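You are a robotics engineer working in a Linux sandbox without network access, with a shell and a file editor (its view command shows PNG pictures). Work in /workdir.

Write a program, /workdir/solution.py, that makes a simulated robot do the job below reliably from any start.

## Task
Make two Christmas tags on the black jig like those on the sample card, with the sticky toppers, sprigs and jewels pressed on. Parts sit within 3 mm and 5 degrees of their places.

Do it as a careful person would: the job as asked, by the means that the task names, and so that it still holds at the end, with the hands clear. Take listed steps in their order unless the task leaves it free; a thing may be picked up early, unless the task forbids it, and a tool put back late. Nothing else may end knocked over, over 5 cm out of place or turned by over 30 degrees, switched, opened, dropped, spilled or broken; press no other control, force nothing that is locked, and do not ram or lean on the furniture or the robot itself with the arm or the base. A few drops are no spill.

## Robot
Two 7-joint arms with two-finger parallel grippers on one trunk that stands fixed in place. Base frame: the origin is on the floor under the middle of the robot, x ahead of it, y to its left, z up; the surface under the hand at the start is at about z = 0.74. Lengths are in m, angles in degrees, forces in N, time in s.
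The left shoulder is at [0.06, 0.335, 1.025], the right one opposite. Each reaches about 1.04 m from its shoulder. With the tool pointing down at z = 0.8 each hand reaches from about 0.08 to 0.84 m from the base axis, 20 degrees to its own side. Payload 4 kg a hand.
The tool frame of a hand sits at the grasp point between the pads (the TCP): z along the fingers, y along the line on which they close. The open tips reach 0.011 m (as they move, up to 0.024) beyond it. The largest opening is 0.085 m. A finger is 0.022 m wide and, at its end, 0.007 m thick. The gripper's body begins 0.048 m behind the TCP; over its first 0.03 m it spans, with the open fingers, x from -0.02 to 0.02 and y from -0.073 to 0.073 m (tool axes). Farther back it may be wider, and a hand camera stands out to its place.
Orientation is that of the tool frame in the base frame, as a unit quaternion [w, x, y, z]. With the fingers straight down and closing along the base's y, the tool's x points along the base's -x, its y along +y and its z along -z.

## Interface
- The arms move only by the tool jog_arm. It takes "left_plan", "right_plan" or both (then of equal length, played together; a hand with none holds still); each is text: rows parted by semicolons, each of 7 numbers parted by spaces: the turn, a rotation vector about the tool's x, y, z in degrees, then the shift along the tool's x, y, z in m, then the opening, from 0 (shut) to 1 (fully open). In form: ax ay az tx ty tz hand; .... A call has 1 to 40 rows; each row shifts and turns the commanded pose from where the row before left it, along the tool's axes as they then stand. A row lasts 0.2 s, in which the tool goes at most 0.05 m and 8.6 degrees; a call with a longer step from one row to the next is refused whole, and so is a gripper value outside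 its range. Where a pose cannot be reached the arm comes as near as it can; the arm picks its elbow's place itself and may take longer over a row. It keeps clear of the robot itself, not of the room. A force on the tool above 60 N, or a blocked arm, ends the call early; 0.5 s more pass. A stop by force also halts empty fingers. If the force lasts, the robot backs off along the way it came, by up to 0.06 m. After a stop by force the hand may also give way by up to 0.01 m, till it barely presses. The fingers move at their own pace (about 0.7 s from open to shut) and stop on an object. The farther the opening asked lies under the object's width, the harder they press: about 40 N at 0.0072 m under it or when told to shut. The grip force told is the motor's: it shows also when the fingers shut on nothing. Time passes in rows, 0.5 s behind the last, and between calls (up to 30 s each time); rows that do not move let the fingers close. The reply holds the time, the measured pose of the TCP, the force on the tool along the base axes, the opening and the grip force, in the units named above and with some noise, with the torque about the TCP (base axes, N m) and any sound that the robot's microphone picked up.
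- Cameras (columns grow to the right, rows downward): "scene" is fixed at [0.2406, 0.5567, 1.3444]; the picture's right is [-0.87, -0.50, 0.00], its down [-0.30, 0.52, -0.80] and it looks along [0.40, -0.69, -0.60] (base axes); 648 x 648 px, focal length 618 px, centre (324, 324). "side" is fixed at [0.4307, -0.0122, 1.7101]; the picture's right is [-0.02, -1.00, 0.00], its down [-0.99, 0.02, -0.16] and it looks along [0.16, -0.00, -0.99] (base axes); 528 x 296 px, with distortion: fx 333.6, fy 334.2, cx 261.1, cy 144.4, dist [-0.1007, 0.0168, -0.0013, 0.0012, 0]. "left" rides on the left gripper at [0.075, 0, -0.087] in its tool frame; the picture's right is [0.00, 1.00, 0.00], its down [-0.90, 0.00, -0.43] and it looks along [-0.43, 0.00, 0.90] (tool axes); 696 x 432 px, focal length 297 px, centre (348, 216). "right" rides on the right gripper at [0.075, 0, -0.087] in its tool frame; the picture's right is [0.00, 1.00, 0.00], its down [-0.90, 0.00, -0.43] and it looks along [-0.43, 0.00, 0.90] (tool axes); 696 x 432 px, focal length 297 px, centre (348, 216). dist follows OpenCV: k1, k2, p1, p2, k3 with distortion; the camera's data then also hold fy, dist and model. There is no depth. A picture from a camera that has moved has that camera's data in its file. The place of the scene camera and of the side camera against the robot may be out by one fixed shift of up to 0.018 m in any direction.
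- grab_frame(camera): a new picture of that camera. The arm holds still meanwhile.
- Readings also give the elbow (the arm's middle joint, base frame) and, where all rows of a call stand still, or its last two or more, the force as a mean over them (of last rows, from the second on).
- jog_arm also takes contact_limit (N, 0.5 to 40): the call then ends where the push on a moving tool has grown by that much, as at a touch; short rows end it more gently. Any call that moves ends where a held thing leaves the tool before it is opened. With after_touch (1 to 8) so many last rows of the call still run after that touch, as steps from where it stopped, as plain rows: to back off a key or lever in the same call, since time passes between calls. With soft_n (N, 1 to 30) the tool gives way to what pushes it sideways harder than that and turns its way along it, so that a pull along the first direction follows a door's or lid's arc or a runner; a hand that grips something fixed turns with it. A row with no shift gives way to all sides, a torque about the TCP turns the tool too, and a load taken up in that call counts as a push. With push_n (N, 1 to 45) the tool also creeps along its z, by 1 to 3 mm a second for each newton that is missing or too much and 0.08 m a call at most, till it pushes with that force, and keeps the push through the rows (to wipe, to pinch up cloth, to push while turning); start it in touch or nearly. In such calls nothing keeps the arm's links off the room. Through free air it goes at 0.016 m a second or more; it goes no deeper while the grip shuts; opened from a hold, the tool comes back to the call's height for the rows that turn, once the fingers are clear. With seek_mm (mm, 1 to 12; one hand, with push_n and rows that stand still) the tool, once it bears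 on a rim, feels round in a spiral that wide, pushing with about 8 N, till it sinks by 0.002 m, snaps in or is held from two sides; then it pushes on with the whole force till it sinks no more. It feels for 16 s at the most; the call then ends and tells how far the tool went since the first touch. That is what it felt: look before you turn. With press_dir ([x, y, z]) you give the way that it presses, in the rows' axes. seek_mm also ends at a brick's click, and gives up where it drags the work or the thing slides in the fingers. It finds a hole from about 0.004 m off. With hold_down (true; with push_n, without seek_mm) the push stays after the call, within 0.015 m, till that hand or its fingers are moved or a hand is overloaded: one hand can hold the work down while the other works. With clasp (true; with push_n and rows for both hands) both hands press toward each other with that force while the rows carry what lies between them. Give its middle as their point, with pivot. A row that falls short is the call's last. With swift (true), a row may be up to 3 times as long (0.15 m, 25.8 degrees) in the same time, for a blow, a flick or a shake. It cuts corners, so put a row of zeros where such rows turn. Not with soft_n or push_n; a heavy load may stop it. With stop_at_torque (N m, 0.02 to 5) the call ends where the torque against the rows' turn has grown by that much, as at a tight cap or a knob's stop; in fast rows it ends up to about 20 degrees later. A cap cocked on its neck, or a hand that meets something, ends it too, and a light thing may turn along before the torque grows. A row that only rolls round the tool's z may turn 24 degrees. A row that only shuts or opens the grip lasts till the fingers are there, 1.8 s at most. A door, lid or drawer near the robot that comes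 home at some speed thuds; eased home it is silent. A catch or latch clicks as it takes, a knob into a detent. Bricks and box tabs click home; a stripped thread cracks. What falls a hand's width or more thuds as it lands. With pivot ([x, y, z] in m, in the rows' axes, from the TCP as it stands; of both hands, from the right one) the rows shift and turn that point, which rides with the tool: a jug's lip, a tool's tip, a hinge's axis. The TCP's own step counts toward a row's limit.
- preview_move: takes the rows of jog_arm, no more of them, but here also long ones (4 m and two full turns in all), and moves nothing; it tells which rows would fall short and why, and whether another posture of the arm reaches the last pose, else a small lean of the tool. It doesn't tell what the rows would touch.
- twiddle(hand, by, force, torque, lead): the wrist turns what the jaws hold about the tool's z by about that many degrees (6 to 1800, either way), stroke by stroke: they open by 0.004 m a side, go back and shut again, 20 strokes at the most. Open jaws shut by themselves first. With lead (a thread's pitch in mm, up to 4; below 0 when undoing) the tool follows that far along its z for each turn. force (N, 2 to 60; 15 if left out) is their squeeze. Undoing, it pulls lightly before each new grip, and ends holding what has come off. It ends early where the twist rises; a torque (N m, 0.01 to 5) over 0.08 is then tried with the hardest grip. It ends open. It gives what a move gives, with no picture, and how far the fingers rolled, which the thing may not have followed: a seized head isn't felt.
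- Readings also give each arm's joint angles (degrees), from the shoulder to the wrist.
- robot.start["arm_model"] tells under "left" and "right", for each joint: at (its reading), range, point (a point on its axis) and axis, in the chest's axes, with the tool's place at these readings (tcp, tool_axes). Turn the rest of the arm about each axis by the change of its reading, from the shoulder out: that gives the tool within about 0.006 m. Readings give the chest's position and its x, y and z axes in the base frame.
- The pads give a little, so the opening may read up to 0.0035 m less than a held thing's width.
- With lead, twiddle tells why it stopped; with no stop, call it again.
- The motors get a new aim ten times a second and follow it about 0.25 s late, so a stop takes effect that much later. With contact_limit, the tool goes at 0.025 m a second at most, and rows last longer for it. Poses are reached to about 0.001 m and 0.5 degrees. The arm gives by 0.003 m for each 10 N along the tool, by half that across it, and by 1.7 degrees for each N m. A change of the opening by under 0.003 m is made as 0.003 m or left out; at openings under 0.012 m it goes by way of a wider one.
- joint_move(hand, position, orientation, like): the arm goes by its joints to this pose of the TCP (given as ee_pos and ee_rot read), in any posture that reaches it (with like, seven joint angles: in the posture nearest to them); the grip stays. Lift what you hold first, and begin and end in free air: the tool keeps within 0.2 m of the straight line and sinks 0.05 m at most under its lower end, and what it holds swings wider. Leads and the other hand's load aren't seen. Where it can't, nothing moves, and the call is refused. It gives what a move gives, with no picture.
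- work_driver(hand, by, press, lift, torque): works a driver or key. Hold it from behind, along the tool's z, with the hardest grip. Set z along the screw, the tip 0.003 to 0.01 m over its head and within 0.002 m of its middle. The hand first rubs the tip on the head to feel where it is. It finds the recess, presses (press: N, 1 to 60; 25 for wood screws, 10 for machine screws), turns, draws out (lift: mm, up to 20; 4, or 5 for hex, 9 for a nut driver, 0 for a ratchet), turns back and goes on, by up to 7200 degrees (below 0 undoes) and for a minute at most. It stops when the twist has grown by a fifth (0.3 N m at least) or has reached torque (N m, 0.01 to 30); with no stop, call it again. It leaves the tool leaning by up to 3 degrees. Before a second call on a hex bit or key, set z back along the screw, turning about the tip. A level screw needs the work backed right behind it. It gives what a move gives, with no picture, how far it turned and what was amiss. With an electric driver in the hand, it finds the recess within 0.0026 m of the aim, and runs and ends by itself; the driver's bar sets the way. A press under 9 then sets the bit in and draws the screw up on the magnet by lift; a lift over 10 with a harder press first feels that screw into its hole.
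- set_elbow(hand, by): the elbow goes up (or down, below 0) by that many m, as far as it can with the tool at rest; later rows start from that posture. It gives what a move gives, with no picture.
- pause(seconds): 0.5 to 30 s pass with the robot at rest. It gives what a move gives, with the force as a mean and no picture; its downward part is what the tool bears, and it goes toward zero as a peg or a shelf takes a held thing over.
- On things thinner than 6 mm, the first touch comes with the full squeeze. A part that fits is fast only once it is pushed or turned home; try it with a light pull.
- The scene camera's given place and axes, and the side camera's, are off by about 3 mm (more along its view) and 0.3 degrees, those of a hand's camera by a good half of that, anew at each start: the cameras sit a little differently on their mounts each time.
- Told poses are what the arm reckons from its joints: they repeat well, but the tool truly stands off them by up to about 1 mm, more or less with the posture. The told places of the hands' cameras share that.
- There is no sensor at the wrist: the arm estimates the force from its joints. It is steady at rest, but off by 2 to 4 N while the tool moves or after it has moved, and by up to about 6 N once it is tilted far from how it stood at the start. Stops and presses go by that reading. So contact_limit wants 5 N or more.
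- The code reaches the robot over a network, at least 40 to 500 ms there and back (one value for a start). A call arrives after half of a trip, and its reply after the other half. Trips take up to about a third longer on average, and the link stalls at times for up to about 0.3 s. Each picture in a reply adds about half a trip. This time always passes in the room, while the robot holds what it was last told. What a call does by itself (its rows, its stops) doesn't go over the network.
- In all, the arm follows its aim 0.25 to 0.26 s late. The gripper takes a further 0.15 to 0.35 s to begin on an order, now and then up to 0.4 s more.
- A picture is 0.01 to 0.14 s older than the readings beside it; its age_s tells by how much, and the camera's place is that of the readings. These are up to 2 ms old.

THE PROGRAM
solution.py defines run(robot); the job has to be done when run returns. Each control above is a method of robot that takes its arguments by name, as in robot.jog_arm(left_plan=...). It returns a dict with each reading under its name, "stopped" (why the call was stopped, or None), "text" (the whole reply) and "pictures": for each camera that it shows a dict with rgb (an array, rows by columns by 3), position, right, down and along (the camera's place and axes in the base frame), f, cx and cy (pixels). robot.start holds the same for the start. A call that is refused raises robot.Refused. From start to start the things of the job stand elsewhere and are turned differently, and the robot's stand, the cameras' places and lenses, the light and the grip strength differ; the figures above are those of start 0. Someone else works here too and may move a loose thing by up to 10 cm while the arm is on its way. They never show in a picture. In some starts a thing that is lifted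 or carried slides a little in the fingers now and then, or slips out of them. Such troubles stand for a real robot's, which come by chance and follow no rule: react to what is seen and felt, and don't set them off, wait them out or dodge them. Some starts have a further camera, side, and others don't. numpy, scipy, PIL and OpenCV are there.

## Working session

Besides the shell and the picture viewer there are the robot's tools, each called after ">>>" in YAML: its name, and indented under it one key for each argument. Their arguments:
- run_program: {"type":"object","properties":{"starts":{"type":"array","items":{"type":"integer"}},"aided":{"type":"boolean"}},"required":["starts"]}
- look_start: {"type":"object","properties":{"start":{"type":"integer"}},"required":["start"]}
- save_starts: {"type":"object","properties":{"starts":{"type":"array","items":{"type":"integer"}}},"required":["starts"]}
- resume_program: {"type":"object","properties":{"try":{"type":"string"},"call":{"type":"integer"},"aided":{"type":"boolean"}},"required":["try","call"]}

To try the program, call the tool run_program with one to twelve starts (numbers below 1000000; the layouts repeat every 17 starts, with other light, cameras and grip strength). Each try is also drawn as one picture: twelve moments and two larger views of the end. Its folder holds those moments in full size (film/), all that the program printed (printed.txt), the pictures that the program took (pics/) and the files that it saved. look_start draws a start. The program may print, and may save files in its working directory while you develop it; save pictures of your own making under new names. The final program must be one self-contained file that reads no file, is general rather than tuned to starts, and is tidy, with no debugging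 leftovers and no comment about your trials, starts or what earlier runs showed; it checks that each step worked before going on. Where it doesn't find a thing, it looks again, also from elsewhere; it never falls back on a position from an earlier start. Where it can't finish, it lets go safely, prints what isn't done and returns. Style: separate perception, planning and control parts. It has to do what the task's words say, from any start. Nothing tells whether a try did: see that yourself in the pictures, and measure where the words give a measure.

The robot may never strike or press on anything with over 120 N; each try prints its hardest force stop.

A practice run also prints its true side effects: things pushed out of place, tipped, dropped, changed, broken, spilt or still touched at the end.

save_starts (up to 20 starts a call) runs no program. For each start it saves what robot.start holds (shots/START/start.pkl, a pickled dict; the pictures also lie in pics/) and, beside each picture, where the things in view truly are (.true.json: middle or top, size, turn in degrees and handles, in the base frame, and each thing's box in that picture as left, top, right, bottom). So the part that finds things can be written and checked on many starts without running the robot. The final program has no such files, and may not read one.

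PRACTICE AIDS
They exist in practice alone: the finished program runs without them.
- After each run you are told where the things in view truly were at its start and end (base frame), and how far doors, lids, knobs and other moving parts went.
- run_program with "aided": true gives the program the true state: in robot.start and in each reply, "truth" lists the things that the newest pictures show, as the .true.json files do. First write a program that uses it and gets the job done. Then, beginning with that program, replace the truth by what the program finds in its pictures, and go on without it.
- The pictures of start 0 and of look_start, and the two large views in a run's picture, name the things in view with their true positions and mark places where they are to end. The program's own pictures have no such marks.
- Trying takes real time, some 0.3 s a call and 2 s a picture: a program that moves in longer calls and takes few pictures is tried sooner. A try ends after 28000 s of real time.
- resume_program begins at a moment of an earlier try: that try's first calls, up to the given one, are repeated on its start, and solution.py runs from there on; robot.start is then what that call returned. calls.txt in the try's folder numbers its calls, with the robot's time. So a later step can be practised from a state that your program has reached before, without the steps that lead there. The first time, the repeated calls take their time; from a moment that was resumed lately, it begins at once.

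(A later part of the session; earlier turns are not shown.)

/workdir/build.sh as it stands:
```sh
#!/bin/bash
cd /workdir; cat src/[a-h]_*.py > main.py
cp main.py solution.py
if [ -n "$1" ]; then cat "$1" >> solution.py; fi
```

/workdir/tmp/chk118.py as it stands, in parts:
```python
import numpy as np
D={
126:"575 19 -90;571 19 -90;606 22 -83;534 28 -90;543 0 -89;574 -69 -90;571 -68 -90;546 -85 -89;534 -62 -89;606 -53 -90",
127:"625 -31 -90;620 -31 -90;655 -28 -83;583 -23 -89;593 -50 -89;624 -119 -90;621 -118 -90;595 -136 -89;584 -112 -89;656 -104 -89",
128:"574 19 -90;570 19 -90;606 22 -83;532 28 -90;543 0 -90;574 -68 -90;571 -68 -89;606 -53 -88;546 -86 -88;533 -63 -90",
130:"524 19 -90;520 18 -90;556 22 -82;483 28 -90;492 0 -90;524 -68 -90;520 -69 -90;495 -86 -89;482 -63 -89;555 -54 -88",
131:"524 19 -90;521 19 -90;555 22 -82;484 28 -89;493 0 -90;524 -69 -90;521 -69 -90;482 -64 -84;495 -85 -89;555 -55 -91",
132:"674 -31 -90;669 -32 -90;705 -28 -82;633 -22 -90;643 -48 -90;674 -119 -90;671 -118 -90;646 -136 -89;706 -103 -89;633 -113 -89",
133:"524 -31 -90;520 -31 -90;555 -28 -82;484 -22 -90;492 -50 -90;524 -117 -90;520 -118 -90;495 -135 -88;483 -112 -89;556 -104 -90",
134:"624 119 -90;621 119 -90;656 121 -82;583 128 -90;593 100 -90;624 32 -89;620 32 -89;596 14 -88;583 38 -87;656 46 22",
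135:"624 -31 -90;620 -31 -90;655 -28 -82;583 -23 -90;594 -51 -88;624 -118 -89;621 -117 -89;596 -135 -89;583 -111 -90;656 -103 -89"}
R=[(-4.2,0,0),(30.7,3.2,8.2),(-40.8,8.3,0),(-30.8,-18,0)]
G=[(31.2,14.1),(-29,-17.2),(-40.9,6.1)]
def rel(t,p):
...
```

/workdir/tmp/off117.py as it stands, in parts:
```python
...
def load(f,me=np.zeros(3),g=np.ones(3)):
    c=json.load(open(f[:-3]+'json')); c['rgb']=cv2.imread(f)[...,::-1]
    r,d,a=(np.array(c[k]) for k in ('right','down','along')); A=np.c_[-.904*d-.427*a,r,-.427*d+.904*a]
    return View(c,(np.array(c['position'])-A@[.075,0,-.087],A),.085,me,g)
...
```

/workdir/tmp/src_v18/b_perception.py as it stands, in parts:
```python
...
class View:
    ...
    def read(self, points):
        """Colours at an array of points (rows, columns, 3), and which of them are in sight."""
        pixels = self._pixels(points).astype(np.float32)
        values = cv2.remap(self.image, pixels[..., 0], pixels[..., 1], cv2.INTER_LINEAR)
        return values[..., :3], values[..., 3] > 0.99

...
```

View /workdir/runs/124_start142/film.png

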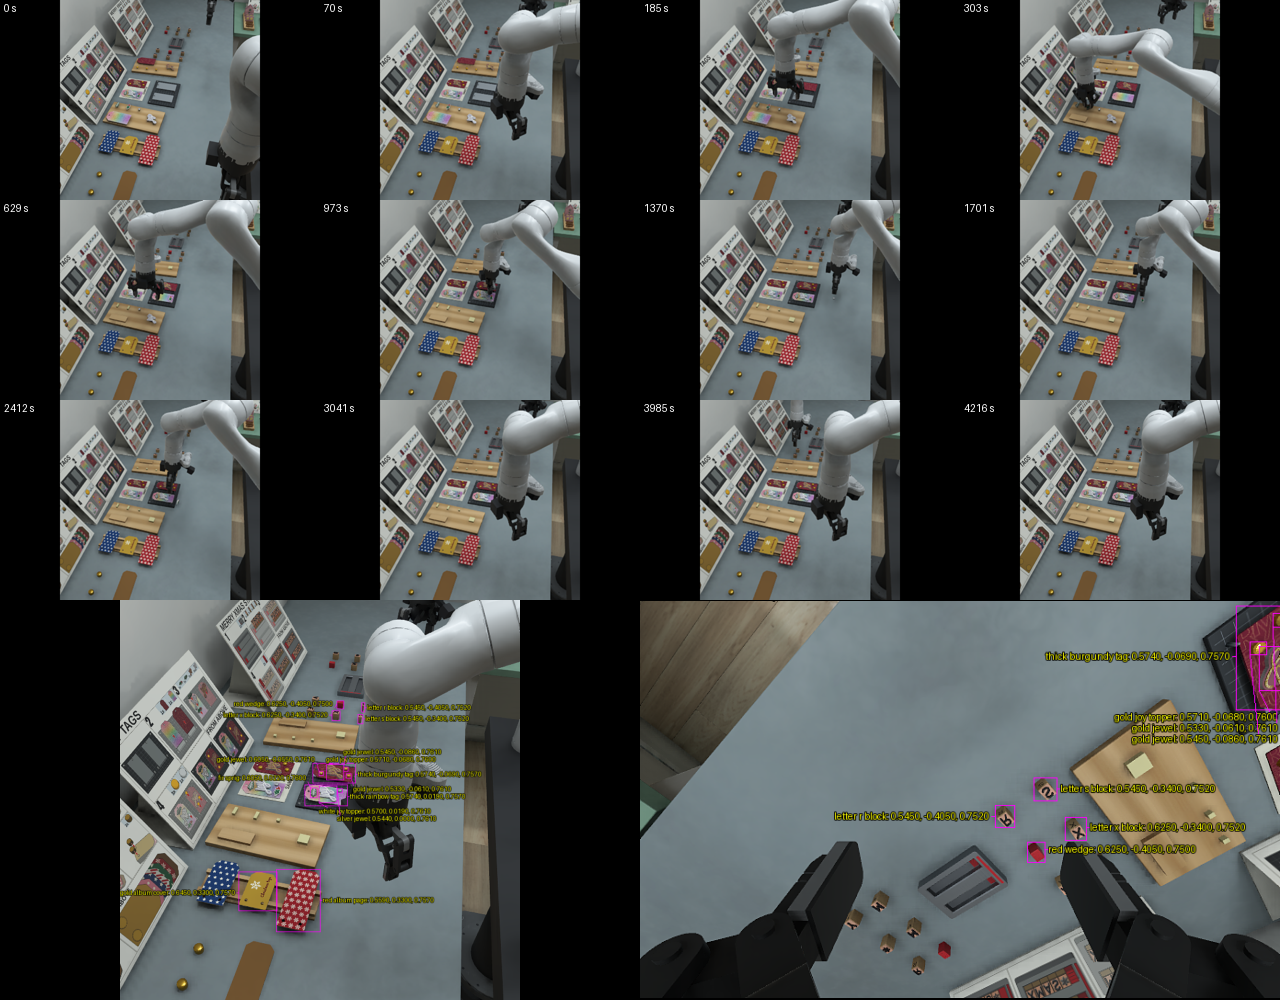

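```bash
cd /workdir && cat > tmp/chk124.py <<'EOF'
s=open('tmp/chk118.py').read()
D='''import numpy as np
D={
129:"574 119 -90;570 119 -90;605 123 -83;533 128 -89;544 101 -48;574 31 -90;571 32 -90;534 38 -90;547 14 10;607 47 -88",
136:"574 18 -90;570 18 -90;605 21 -83;534 27 -90;543 -1 -91;574 -69 -90;571 -69 -89;605 -54 -89;545 -86 -88;533 -62 -89",
137:"624 69 -90;621 69 -90;655 72 -82;584 77 -90;593 51 -91;624 -19 -90;622 -18 -90;595 -36 -89;583 -13 -90;656 -3 -88",
138:"574 -31 -90;570 -31 -90;605 -28 -82;534 -23 -90;543 -50 -90;574 -118 -90;570 -119 -89;533 -113 -89;546 -136 -89;606 -104 -89",
139:"624 69 -90;621 69 -90;656 72 -82;584 77 -89;593 50 -90;625 -19 -90;621 -19 -90;595 -36 -101;584 -13 -88;657 -5 -93",
140:"574 -81 -90;570 -81 -90;605 -77 -82;534 -72 -91;543 -100 -90;574 -168 -89;570 -168 -89;605 -152 -87;547 -186 -88;533 -162 -88",
141:"524 69 -90;521 69 -90;555 73 -82;484 78 -90;493 50 -90;524 -19 -90;520 -19 -90;496 -36 -89;555 -4 -89;482 -13 -89",
143:"574 19 -90;571 18 -90;606 22 -82;534 28 -89;544 0 -109;574 -68 -89;571 -68 -89;533 -62 -89;606 -53 -88;545 -86 -88",
144:"624 -31 -90;621 -31 -90;655 -28 -83;583 -22 -90;593 -49 -109;624 -119 -90;621 -117 -90;596 -137 -90;583 -113 -90;656 -104 -90",
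145:"574 19 -90;570 19 -90;605 22 -83;533 28 -91;543 0 -90;574 -69 -90;571 -69 -90;546 -86 -89;606 -55 -89;533 -62 -89"}
'''
exec(D+s[s.index('R=['):])
EOF
./py tmp/chk124.py
cat > tmp/jw.py <<'EOF'
import json,numpy as np,cv2
rows=[]
for d,c,ns in (('runs/124_start143',(.544,0,.763),(344,356,361)),('runs/124_start144',(.593,-.049,.763),(347,357,357)),('runs/124_start136',(.543,-.001,.763),(350,360,360))):
    row=[]
    for n in ns[:2]:
        j=json.load(open(f'{d}/pics/{n}_left.json')); im=cv2.imread(f'{d}/pics/{n}_left.png')
        v=np.array(c)-j['position']; u=[j['cx']+j['f']*(v@j['right'])/(v@j['along']), j['cy']+j['f']*(v@j['down'])/(v@j['along'])]
        row.append(cv2.resize(cv2.getRectSubPix(im,(44,44),u),None,fx=8,fy=8,interpolation=cv2.INTER_CUBIC))
    rows.append(np.vstack(row))
cv2.imwrite('tmp/jw.png',np.hstack(rows))
EOF
./py tmp/jw.py; for s in 136 137 138 139 140 141 143 144 145; do tail -1 runs/124_start$s/calls.txt; done; ./build.sh bond.py
```

```text
129 mm [0.2 0.9 0.7 0.8 1.4 1.3 2.  2.6] deg [ 0. -1.  1.  6.  0.  0. -8.  2.]
136 mm [0.2 0.4 1.1 1.  1.2 0.9 0.2 0.9] deg [ 0. -1.  0. -1.  1.  1.  2.  1.]
137 mm [1.2 0.4 0.9 0.2 2.3 0.2 0.1 2.1] deg [ 0. -0.  0. -1.  0.  1.  0.  2.]
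138 mm [0.2 0.4 0.9 1.  1.3 1.1 1.3 0.8] deg [ 0. -0.  0.  0.  1.  1.  1.  1.]
139 mm [1.2 1.3 0.9 1.  0.4 1.  0.1 0.8] deg [  0.  -0.   1.   0.   0. -11.   2.  -3.]
140 mm [0.2 0.9 1.1 1.  0.3 1.4 1.7 0.6] deg [ 0. -0. -1.  0.  0.  2.  1.  1.]
141 mm [1.2 0.9 1.1 1.  0.4 1.  0.9 1.1] deg [ 0. -0.  0.  0.  0.  1.  1.  1.]
143 mm [1.6 1.3 1.1 1.3 1.2 0.6 1.1 0.4] deg [ 0. -0.  1. 17.  0.  0.  1.  1.]
144 mm [1.2 0.4 0.7 0.2 2.1 1.3 0.1 1.2] deg [ 0. -1.  0. 17.  0.  0.  0.  0.]
145 mm [0.2 0.4 0.7 1.  1.2 1.  0.8 0.9] deg [ 0. -1. -1.  0.  0.  1.  1.  1.]
429 776.9 s jog_arm
448 885.7 s jog_arm
457 994.7 s jog_arm
813 1314.4 s jog_arm
438 797.7 s jog_arm
477 1008.0 s jog_arm
430 758.0 s jog_arm
503 888.0 s jog_arm
422 720.7 s jog_arm
```

View /workdir/tmp/jw.png

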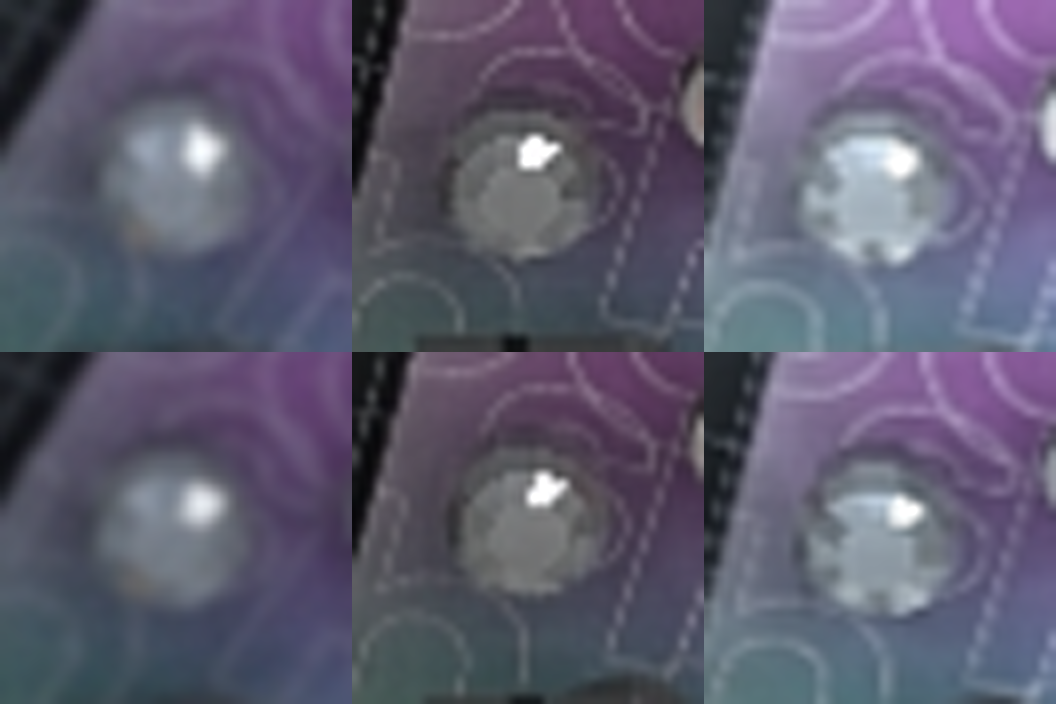

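>>> resume_program:
  try: "124_start144"
  call: 503
  aided: true

```text
start 144: the program ran to its end; ended at 957 s after 32 calls; force stops 0; side effects: joy burgundy is still touched; picture: runs/125_start144/film.png
truly, at the start (base frame, m): thick rainbow tag middle [0.713, 0.131, 0.763], turned -93.0 degrees; white joy topper middle [0.562, 0.105, 0.765], turned -93.0 degrees; fir sprig middle [0.745, 0.058, 0.765], turned -93.0 degrees; berry sprig middle [0.69, 0.059, 0.765], turned -93.0 degrees; silver jewel middle [0.635, 0.062, 0.765], turned -93.0 degrees; thick burgundy tag middle [0.653, -0.301, 0.763], turned -95.0 degrees; gold joy topper middle [0.507, -0.254, 0.765], turned -95.0 degrees; gold jewel middle [0.695, -0.232, 0.765], turned -95.0 degrees; gold jewel middle [0.64, -0.227, 0.765], turned -95.0 degrees; gold jewel middle [0.586, -0.221, 0.765], turned -95.0 degrees; red album page middle [0.609, 0.28, 0.757], turned -90.0 degrees; rainbow trimmings board middle [0.647, 0.101, 0.751], turned -93.0 degrees; gold album cover middle [0.695, 0.28, 0.757], turned -90.0 degrees; page rest middle [0.695, 0.28, 0.748], turned -90.0 degrees; burgundy trimmings board middle [0.592, -0.262, 0.751], turned -95.0 degrees; letter s block middle [0.595, -0.39, 0.752], turned -85.0 degrees
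truly, at the end (base frame, m): thick rainbow tag middle [0.4, 0.151, 0.741], turned -90.0 degrees; white joy topper middle [0.397, 0.151, 0.744], turned -90.0 degrees; fir sprig middle [0.432, 0.154, 0.744], turned -83.0 degrees; berry sprig middle [0.359, 0.16, 0.744], turned -90.0 degrees; silver jewel middle [0.369, 0.133, 0.745], turned -109.0 degrees; thick burgundy tag middle [0.633, -0.199, 0.947], turned -90.0 degrees; gold joy topper middle [0.629, -0.198, 0.944], turned -90.0 degrees; gold jewel middle [0.624, -0.217, 0.92], turned -90.0 degrees; gold jewel middle [0.622, -0.194, 0.907], turned -90.0 degrees; gold jewel middle [0.634, -0.185, 0.979], turned -90.0 degrees; burgundy trimmings board middle [0.592, -0.262, 0.751], turned -96.0 degrees; letter s block middle [0.595, -0.39, 0.752], turned -85.0 degrees; letter x block middle [0.675, -0.39, 0.752], turned -93.0 degrees; sample card middle [0.785, -0.075, 0.745], turned -90.0 degrees; letter e block middle [0.755, -0.39, 0.752], turned -95.0 degrees; red album page middle [0.609, 0.28, 0.757], turned -90.0 degrees
FINAL thick rainbow tag z [0.756, 0.758] white jo 1.2/0, fir spri 0.4/-1, berry 0.7/0, silver j 0.2/-19
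BONDS tilt 80 moved on the tag, mm: white jo 0.8, fir spri 0.9, berry sp 0.8, silver j 0.9
FINAL thick burgundy tag z [0.756, 0.758] gold joy 2.1/1, gold jew 1.3/0, gold jew 0.1/0, gold jew 1.2/0
BONDS tilt 80 moved on the tag, mm: gold joy 1.0, gold jew 0.3, gold jew 1.4, gold jew 0.8
```

>>> resume_program:
  try: "124_start139"
  call: 813
  aided: true

```text
start 139: the program ran to its end; ended at 1379 s after 32 calls; force stops 0; side effects: joy burgundy is still touched; picture: runs/126_start139/film.png
truly, at the start (base frame, m): thick rainbow tag middle [0.726, 0.254, 0.763], turned -86.0 degrees; white joy topper middle [0.579, 0.211, 0.765], turned -86.0 degrees; fir sprig middle [0.766, 0.184, 0.765], turned -86.0 degrees; berry sprig middle [0.711, 0.18, 0.765], turned -86.0 degrees; silver jewel middle [0.656, 0.176, 0.765], turned -86.0 degrees; thick burgundy tag middle [0.793, -0.192, 0.763], turned -85.0 degrees; gold joy topper middle [0.641, -0.172, 0.765], turned -85.0 degrees; gold jewel middle [0.821, -0.116, 0.765], turned -85.0 degrees; gold jewel middle [0.767, -0.121, 0.765], turned -85.0 degrees; gold jewel middle [0.712, -0.126, 0.765], turned -85.0 degrees; letter s block middle [0.595, -0.29, 0.752], turned -85.0 degrees; rainbow trimmings board middle [0.664, 0.216, 0.751], turned -86.0 degrees; red album page middle [0.609, 0.38, 0.757], turned -90.0 degrees; letter r block middle [0.595, -0.355, 0.752], turned -88.0 degrees; letter x block middle [0.675, -0.29, 0.752], turned -93.0 degrees; burgundy trimmings board middle [0.725, -0.165, 0.751], turned -85.0 degrees
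truly, at the end (base frame, m): thick rainbow tag middle [0.401, 0.15, 0.741], turned -90.0 degrees; white joy topper middle [0.398, 0.15, 0.744], turned -90.0 degrees; fir sprig middle [0.433, 0.153, 0.745], turned -82.0 degrees; berry sprig middle [0.361, 0.159, 0.745], turned -89.0 degrees; silver jewel middle [0.37, 0.131, 0.745], turned -90.0 degrees; thick burgundy tag middle [0.632, -0.199, 0.947], turned -90.0 degrees; gold joy topper middle [0.628, -0.199, 0.944], turned -90.0 degrees; gold jewel middle [0.623, -0.216, 0.918], turned -92.0 degrees; gold jewel middle [0.621, -0.193, 0.908], turned -90.0 degrees; gold jewel middle [0.634, -0.185, 0.98], turned -91.0 degrees; letter s block middle [0.595, -0.29, 0.752], turned -85.0 degrees; letter x block middle [0.675, -0.29, 0.752], turned -93.0 degrees; burgundy trimmings board middle [0.725, -0.165, 0.751], turned -85.0 degrees; letter r block middle [0.595, -0.355, 0.752], turned -88.0 degrees; letter e block middle [0.755, -0.29, 0.752], turned -95.0 degrees; red wedge middle [0.675, -0.355, 0.75], turned -90.0 degrees
FINAL thick rainbow tag z [0.756, 0.758] white jo 1.2/0, fir spri 1.3/-0, berry 0.9/1, silver j 1.0/0
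BONDS tilt 80 moved on the tag, mm: white jo 0.8, fir spri 0.2, berry sp 0.2, silver j 1.0
FINAL thick burgundy tag z [0.756, 0.758] gold joy 0.4/1, gold jew 1.0/-11, gold jew 0.1/2, gold jew 0.8/-3
BONDS tilt 80 moved on the tag, mm: gold joy 0.7, gold jew 0.1, gold jew 0.7, gold jew 0.8
```

>>> resume_program:
  try: "124_start141"
  call: 477
  aided: true

```text
start 141: the program ran to its end; ended at 1083 s after 31 calls; force stops 0; side effects: joy burgundy is still touched; picture: runs/127_start141/film.png
truly, at the start (base frame, m): thick rainbow tag middle [0.59, 0.241, 0.763], turned -84.0 degrees; white joy topper middle [0.444, 0.192, 0.765], turned -84.0 degrees; fir sprig middle [0.632, 0.173, 0.765], turned -84.0 degrees; berry sprig middle [0.577, 0.166, 0.765], turned -84.0 degrees; silver jewel middle [0.523, 0.16, 0.765], turned -84.0 degrees; thick burgundy tag middle [0.613, -0.202, 0.763], turned -85.0 degrees; gold joy topper middle [0.461, -0.182, 0.765], turned -85.0 degrees; gold jewel middle [0.641, -0.126, 0.765], turned -85.0 degrees; gold jewel middle [0.586, -0.131, 0.765], turned -85.0 degrees; gold jewel middle [0.532, -0.136, 0.765], turned -85.0 degrees; rainbow trimmings board middle [0.529, 0.201, 0.751], turned -84.0 degrees; red album page middle [0.509, 0.38, 0.757], turned -90.0 degrees; gold album cover middle [0.595, 0.38, 0.757], turned -90.0 degrees; page rest middle [0.595, 0.38, 0.748], turned -90.0 degrees; burgundy trimmings board middle [0.545, -0.175, 0.751], turned -85.0 degrees; letter s block middle [0.495, -0.29, 0.752], turned -85.0 degrees
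truly, at the end (base frame, m): thick rainbow tag middle [0.402, 0.152, 0.755], turned -91.0 degrees; white joy topper middle [0.397, 0.152, 0.757], turned -91.0 degrees; fir sprig middle [0.431, 0.156, 0.766], turned -83.0 degrees; berry sprig middle [0.362, 0.162, 0.748], turned -91.0 degrees; silver jewel middle [0.37, 0.134, 0.751], turned -90.0 degrees; thick burgundy tag middle [0.634, -0.199, 0.948], turned -90.0 degrees; gold joy topper middle [0.63, -0.2, 0.944], turned -90.0 degrees; gold jewel middle [0.625, -0.217, 0.92], turned -90.0 degrees; gold jewel middle [0.635, -0.185, 0.979], turned -90.0 degrees; gold jewel middle [0.623, -0.194, 0.907], turned -90.0 degrees; burgundy trimmings board middle [0.545, -0.176, 0.751], turned -85.0 degrees; letter e block middle [0.655, -0.29, 0.752], turned -95.0 degrees; letter x block middle [0.575, -0.29, 0.752], turned -93.0 degrees; letter s block middle [0.495, -0.29, 0.752], turned -85.0 degrees; letter a block middle [0.655, -0.355, 0.752], turned -92.0 degrees; red wedge middle [0.575, -0.355, 0.75], turned -90.0 degrees
FINAL thick rainbow tag z [0.756, 0.758] white jo 1.2/0, fir spri 0.9/-0, berry 1.1/0, silver j 1.0/0
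BONDS tilt 80 moved on the tag, mm: white jo 0.8, fir spri 0.0, berry sp 0.1, silver j 0.1
FINAL thick burgundy tag z [0.756, 0.758] gold joy 0.4/1, gold jew 1.0/1, gold jew 0.9/1, gold jew 1.1/1
BONDS tilt 80 moved on the tag, mm: gold joy 1.2, gold jew 1.5, gold jew 1.0, gold jew 1.1
```

```bash
cd /workdir && ./build.sh && cmp solution.py tmp/solution_v18.py && echo clean
```

```text
clean
```

```bash
cd /workdir && ./build.sh bond.py
```

```text
(no output)
```

>>> resume_program:
  try: "124_start143"
  call: 430
  aided: true

```text
start 143: the program ran to its end; ended at 825 s after 33 calls; force stops 0; side effects: joy burgundy is still touched; picture: runs/128_start143/film.png
truly, at the start (base frame, m): thick rainbow tag middle [0.725, 0.205, 0.763], turned -89.0 degrees; white joy topper middle [0.575, 0.17, 0.765], turned -89.0 degrees; fir sprig middle [0.76, 0.134, 0.765], turned -89.0 degrees; berry sprig middle [0.706, 0.132, 0.765], turned -89.0 degrees; silver jewel middle [0.651, 0.131, 0.765], turned -89.0 degrees; thick burgundy tag middle [0.648, -0.244, 0.763], turned -90.0 degrees; gold joy topper middle [0.498, -0.211, 0.765], turned -90.0 degrees; gold jewel middle [0.682, -0.17, 0.765], turned -90.0 degrees; gold jewel middle [0.627, -0.171, 0.765], turned -90.0 degrees; gold jewel middle [0.572, -0.171, 0.765], turned -90.0 degrees; red album page middle [0.559, 0.33, 0.757], turned -90.0 degrees; burgundy trimmings board middle [0.583, -0.211, 0.751], turned -90.0 degrees; letter s block middle [0.545, -0.34, 0.752], turned -85.0 degrees; rainbow trimmings board middle [0.66, 0.171, 0.751], turned -89.0 degrees; gold album cover middle [0.645, 0.33, 0.757], turned -90.0 degrees; letter r block middle [0.545, -0.405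, 0.752], turned -88.0 degrees
truly, at the end (base frame, m): thick rainbow tag middle [0.402, 0.151, 0.741], turned -90.0 degrees; white joy topper middle [0.398, 0.15, 0.745], turned -90.0 degrees; fir sprig middle [0.433, 0.154, 0.744], turned -82.0 degrees; berry sprig middle [0.361, 0.159, 0.745], turned -88.0 degrees; silver jewel middle [0.371, 0.131, 0.745], turned -108.0 degrees; thick burgundy tag middle [0.633, -0.2, 0.947], turned -90.0 degrees; gold joy topper middle [0.63, -0.199, 0.945], turned -90.0 degrees; gold jewel middle [0.622, -0.193, 0.907], turned -90.0 degrees; gold jewel middle [0.635, -0.186, 0.979], turned -90.0 degrees; gold jewel middle [0.624, -0.217, 0.919], turned -90.0 degrees; burgundy trimmings board middle [0.583, -0.21, 0.751], turned -90.0 degrees; letter x block middle [0.625, -0.34, 0.752], turned -93.0 degrees; letter s block middle [0.545, -0.34, 0.752], turned -85.0 degrees; letter e block middle [0.705, -0.34, 0.752], turned -95.0 degrees; red album page middle [0.559, 0.33, 0.757], turned -90.0 degrees; red wedge middle [0.625, -0.405, 0.75], turned -90.0 degrees
FINAL thick rainbow tag z [0.756, 0.758] white jo 1.6/0, fir spri 1.3/-0, berry 1.1/1, silver j 1.3/-19
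BONDS tilt 80 moved on the tag, mm: white jo 0.7, fir spri 0.9, berry sp 1.8, silver j 1.3
FINAL thick burgundy tag z [0.756, 0.758] gold joy 1.2/1, gold jew 0.6/0, gold jew 1.1/1, gold jew 0.4/1
BONDS tilt 80 moved on the tag, mm: gold joy 1.7, gold jew 0.5, gold jew 0.6, gold jew 0.5
```

>>> resume_program:
  try: "124_start137"
  call: 448
  aided: true

```text
start 137: the program ran to its end; ended at 957 s after 30 calls; force stops 0; side effects: joy burgundy is still touched; picture: runs/129_start137/film.png
truly, at the start (base frame, m): thick rainbow tag middle [0.689, 0.242, 0.763], turned -90.0 degrees; white joy topper middle [0.539, 0.209, 0.765], turned -90.0 degrees; fir sprig middle [0.724, 0.171, 0.765], turned -90.0 degrees; berry sprig middle [0.669, 0.17, 0.765], turned -90.0 degrees; silver jewel middle [0.614, 0.169, 0.765], turned -90.0 degrees; thick burgundy tag middle [0.719, -0.196, 0.763], turned -81.0 degrees; gold joy topper middle [0.565, -0.188, 0.765], turned -81.0 degrees; gold jewel middle [0.741, -0.118, 0.765], turned -81.0 degrees; gold jewel middle [0.687, -0.127, 0.765], turned -81.0 degrees; gold jewel middle [0.633, -0.136, 0.765], turned -81.0 degrees; rainbow trimmings board middle [0.624, 0.209, 0.751], turned -90.0 degrees; red album page middle [0.609, 0.38, 0.757], turned -90.0 degrees; gold album cover middle [0.695, 0.38, 0.757], turned -90.0 degrees; page rest middle [0.695, 0.38, 0.748], turned -90.0 degrees; letter s block middle [0.595, -0.29, 0.752], turned -85.0 degrees; burgundy trimmings board middle [0.649, -0.174, 0.751], turned -81.0 degrees
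truly, at the end (base frame, m): thick rainbow tag middle [0.402, 0.15, 0.741], turned -90.0 degrees; white joy topper middle [0.398, 0.15, 0.745], turned -90.0 degrees; fir sprig middle [0.432, 0.153, 0.744], turned -82.0 degrees; berry sprig middle [0.361, 0.158, 0.744], turned -90.0 degrees; silver jewel middle [0.37, 0.133, 0.745], turned -91.0 degrees; thick burgundy tag middle [0.634, -0.2, 0.948], turned -90.0 degrees; gold joy topper middle [0.63, -0.2, 0.946], turned -90.0 degrees; gold jewel middle [0.625, -0.217, 0.92], turned -90.0 degrees; gold jewel middle [0.622, -0.194, 0.909], turned -90.0 degrees; gold jewel middle [0.635, -0.184, 0.98], turned -90.0 degrees; burgundy trimmings board middle [0.649, -0.175, 0.751], turned -81.0 degrees; letter s block middle [0.595, -0.29, 0.752], turned -85.0 degrees; letter x block middle [0.675, -0.29, 0.752], turned -93.0 degrees; letter r block middle [0.595, -0.355, 0.752], turned -88.0 degrees; letter e block middle [0.755, -0.29, 0.752], turned -95.0 degrees; red wedge middle [0.675, -0.355, 0.75], turned -90.0 degrees
FINAL thick rainbow tag z [0.756, 0.758] white jo 1.2/0, fir spri 0.4/-0, berry 0.9/0, silver j 0.2/-1
BONDS tilt 80 moved on the tag, mm: white jo 0.5, fir spri 0.2, berry sp 0.4, silver j 0.5
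FINAL thick burgundy tag z [0.756, 0.758] gold joy 2.3/1, gold jew 0.2/1, gold jew 0.1/0, gold jew 2.1/2
BONDS tilt 80 moved on the tag, mm: gold joy 1.3, gold jew 0.1, gold jew 0.4, gold jew 0.2
```

>>> resume_program:
  try: "124_start145"
  call: 422
  aided: true

```text
start 145: the program ran to its end; ended at 782 s after 30 calls; force stops 0; side effects: joy burgundy is still touched; picture: runs/130_start145/film.png
truly, at the start (base frame, m): thick rainbow tag middle [0.596, 0.196, 0.763], turned -86.0 degrees; white joy topper middle [0.449, 0.152, 0.765], turned -86.0 degrees; fir sprig middle [0.636, 0.127, 0.765], turned -86.0 degrees; berry sprig middle [0.582, 0.122, 0.765], turned -86.0 degrees; silver jewel middle [0.527, 0.118, 0.765], turned -86.0 degrees; thick burgundy tag middle [0.638, -0.247, 0.763], turned -82.0 degrees; gold joy topper middle [0.485, -0.234, 0.765], turned -82.0 degrees; gold jewel middle [0.663, -0.17, 0.765], turned -82.0 degrees; gold jewel middle [0.609, -0.177, 0.765], turned -82.0 degrees; gold jewel middle [0.554, -0.185, 0.765], turned -82.0 degrees; rainbow trimmings board middle [0.534, 0.158, 0.751], turned -86.0 degrees; burgundy trimmings board middle [0.569, -0.223, 0.751], turned -82.0 degrees; red album page middle [0.559, 0.33, 0.757], turned -90.0 degrees; letter s block middle [0.545, -0.34, 0.752], turned -85.0 degrees; gold album cover middle [0.645, 0.33, 0.757], turned -90.0 degrees; letter x block middle [0.625, -0.34, 0.752], turned -93.0 degrees
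truly, at the end (base frame, m): thick rainbow tag middle [0.401, 0.151, 0.754], turned -90.0 degrees; white joy topper middle [0.396, 0.15, 0.757], turned -90.0 degrees; fir sprig middle [0.43, 0.154, 0.765], turned -83.0 degrees; berry sprig middle [0.361, 0.161, 0.748], turned -91.0 degrees; silver jewel middle [0.37, 0.132, 0.751], turned -90.0 degrees; thick burgundy tag middle [0.634, -0.199, 0.946], turned -90.0 degrees; gold joy topper middle [0.63, -0.199, 0.943], turned -90.0 degrees; gold jewel middle [0.624, -0.216, 0.919], turned -90.0 degrees; gold jewel middle [0.635, -0.185, 0.978], turned -90.0 degrees; gold jewel middle [0.622, -0.193, 0.906], turned -90.0 degrees; burgundy trimmings board middle [0.57, -0.222, 0.751], turned -82.0 degrees; letter x block middle [0.625, -0.34, 0.752], turned -93.0 degrees; letter s block middle [0.545, -0.34, 0.752], turned -85.0 degrees; letter e block middle [0.705, -0.34, 0.752], turned -95.0 degrees; red album page middle [0.559, 0.33, 0.757], turned -90.0 degrees; red wedge middle [0.625, -0.405, 0.75], turned -90.0 degrees
FINAL thick rainbow tag z [0.756, 0.758] white jo 0.2/0, fir spri 0.4/-1, berry 0.7/-1, silver j 1.0/0
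BONDS tilt 80 moved on the tag, mm: white jo 1.2, fir spri 0.9, berry sp 0.2, silver j 0.1
FINAL thick burgundy tag z [0.756, 0.758] gold joy 1.2/1, gold jew 1.0/1, gold jew 0.8/1, gold jew 0.9/1
BONDS tilt 80 moved on the tag, mm: gold joy 0.8, gold jew 0.5, gold jew 0.2, gold jew 1.2
```

```bash
cd /workdir && ./build.sh && cmp solution.py tmp/solution_v18.py && echo clean; ls runs/124_start145; cmp solution.py runs/124_start145/solution.py && echo "same as the file that ran"; grep -n -i -E "truth|open\(|imread|imwrite|pickle|trial|debug|experiment" solution.py; awk 'length>120' solution.py; tail -5 solution.py
```

```text
clean
calls.txt
film
film.png
pics
printed.txt
solution.py
same as the file that ran
            print("Not done: " + ", ".join(missing) if missing else "Both tags are made.")


def run(robot):
    Job(robot).run()
```

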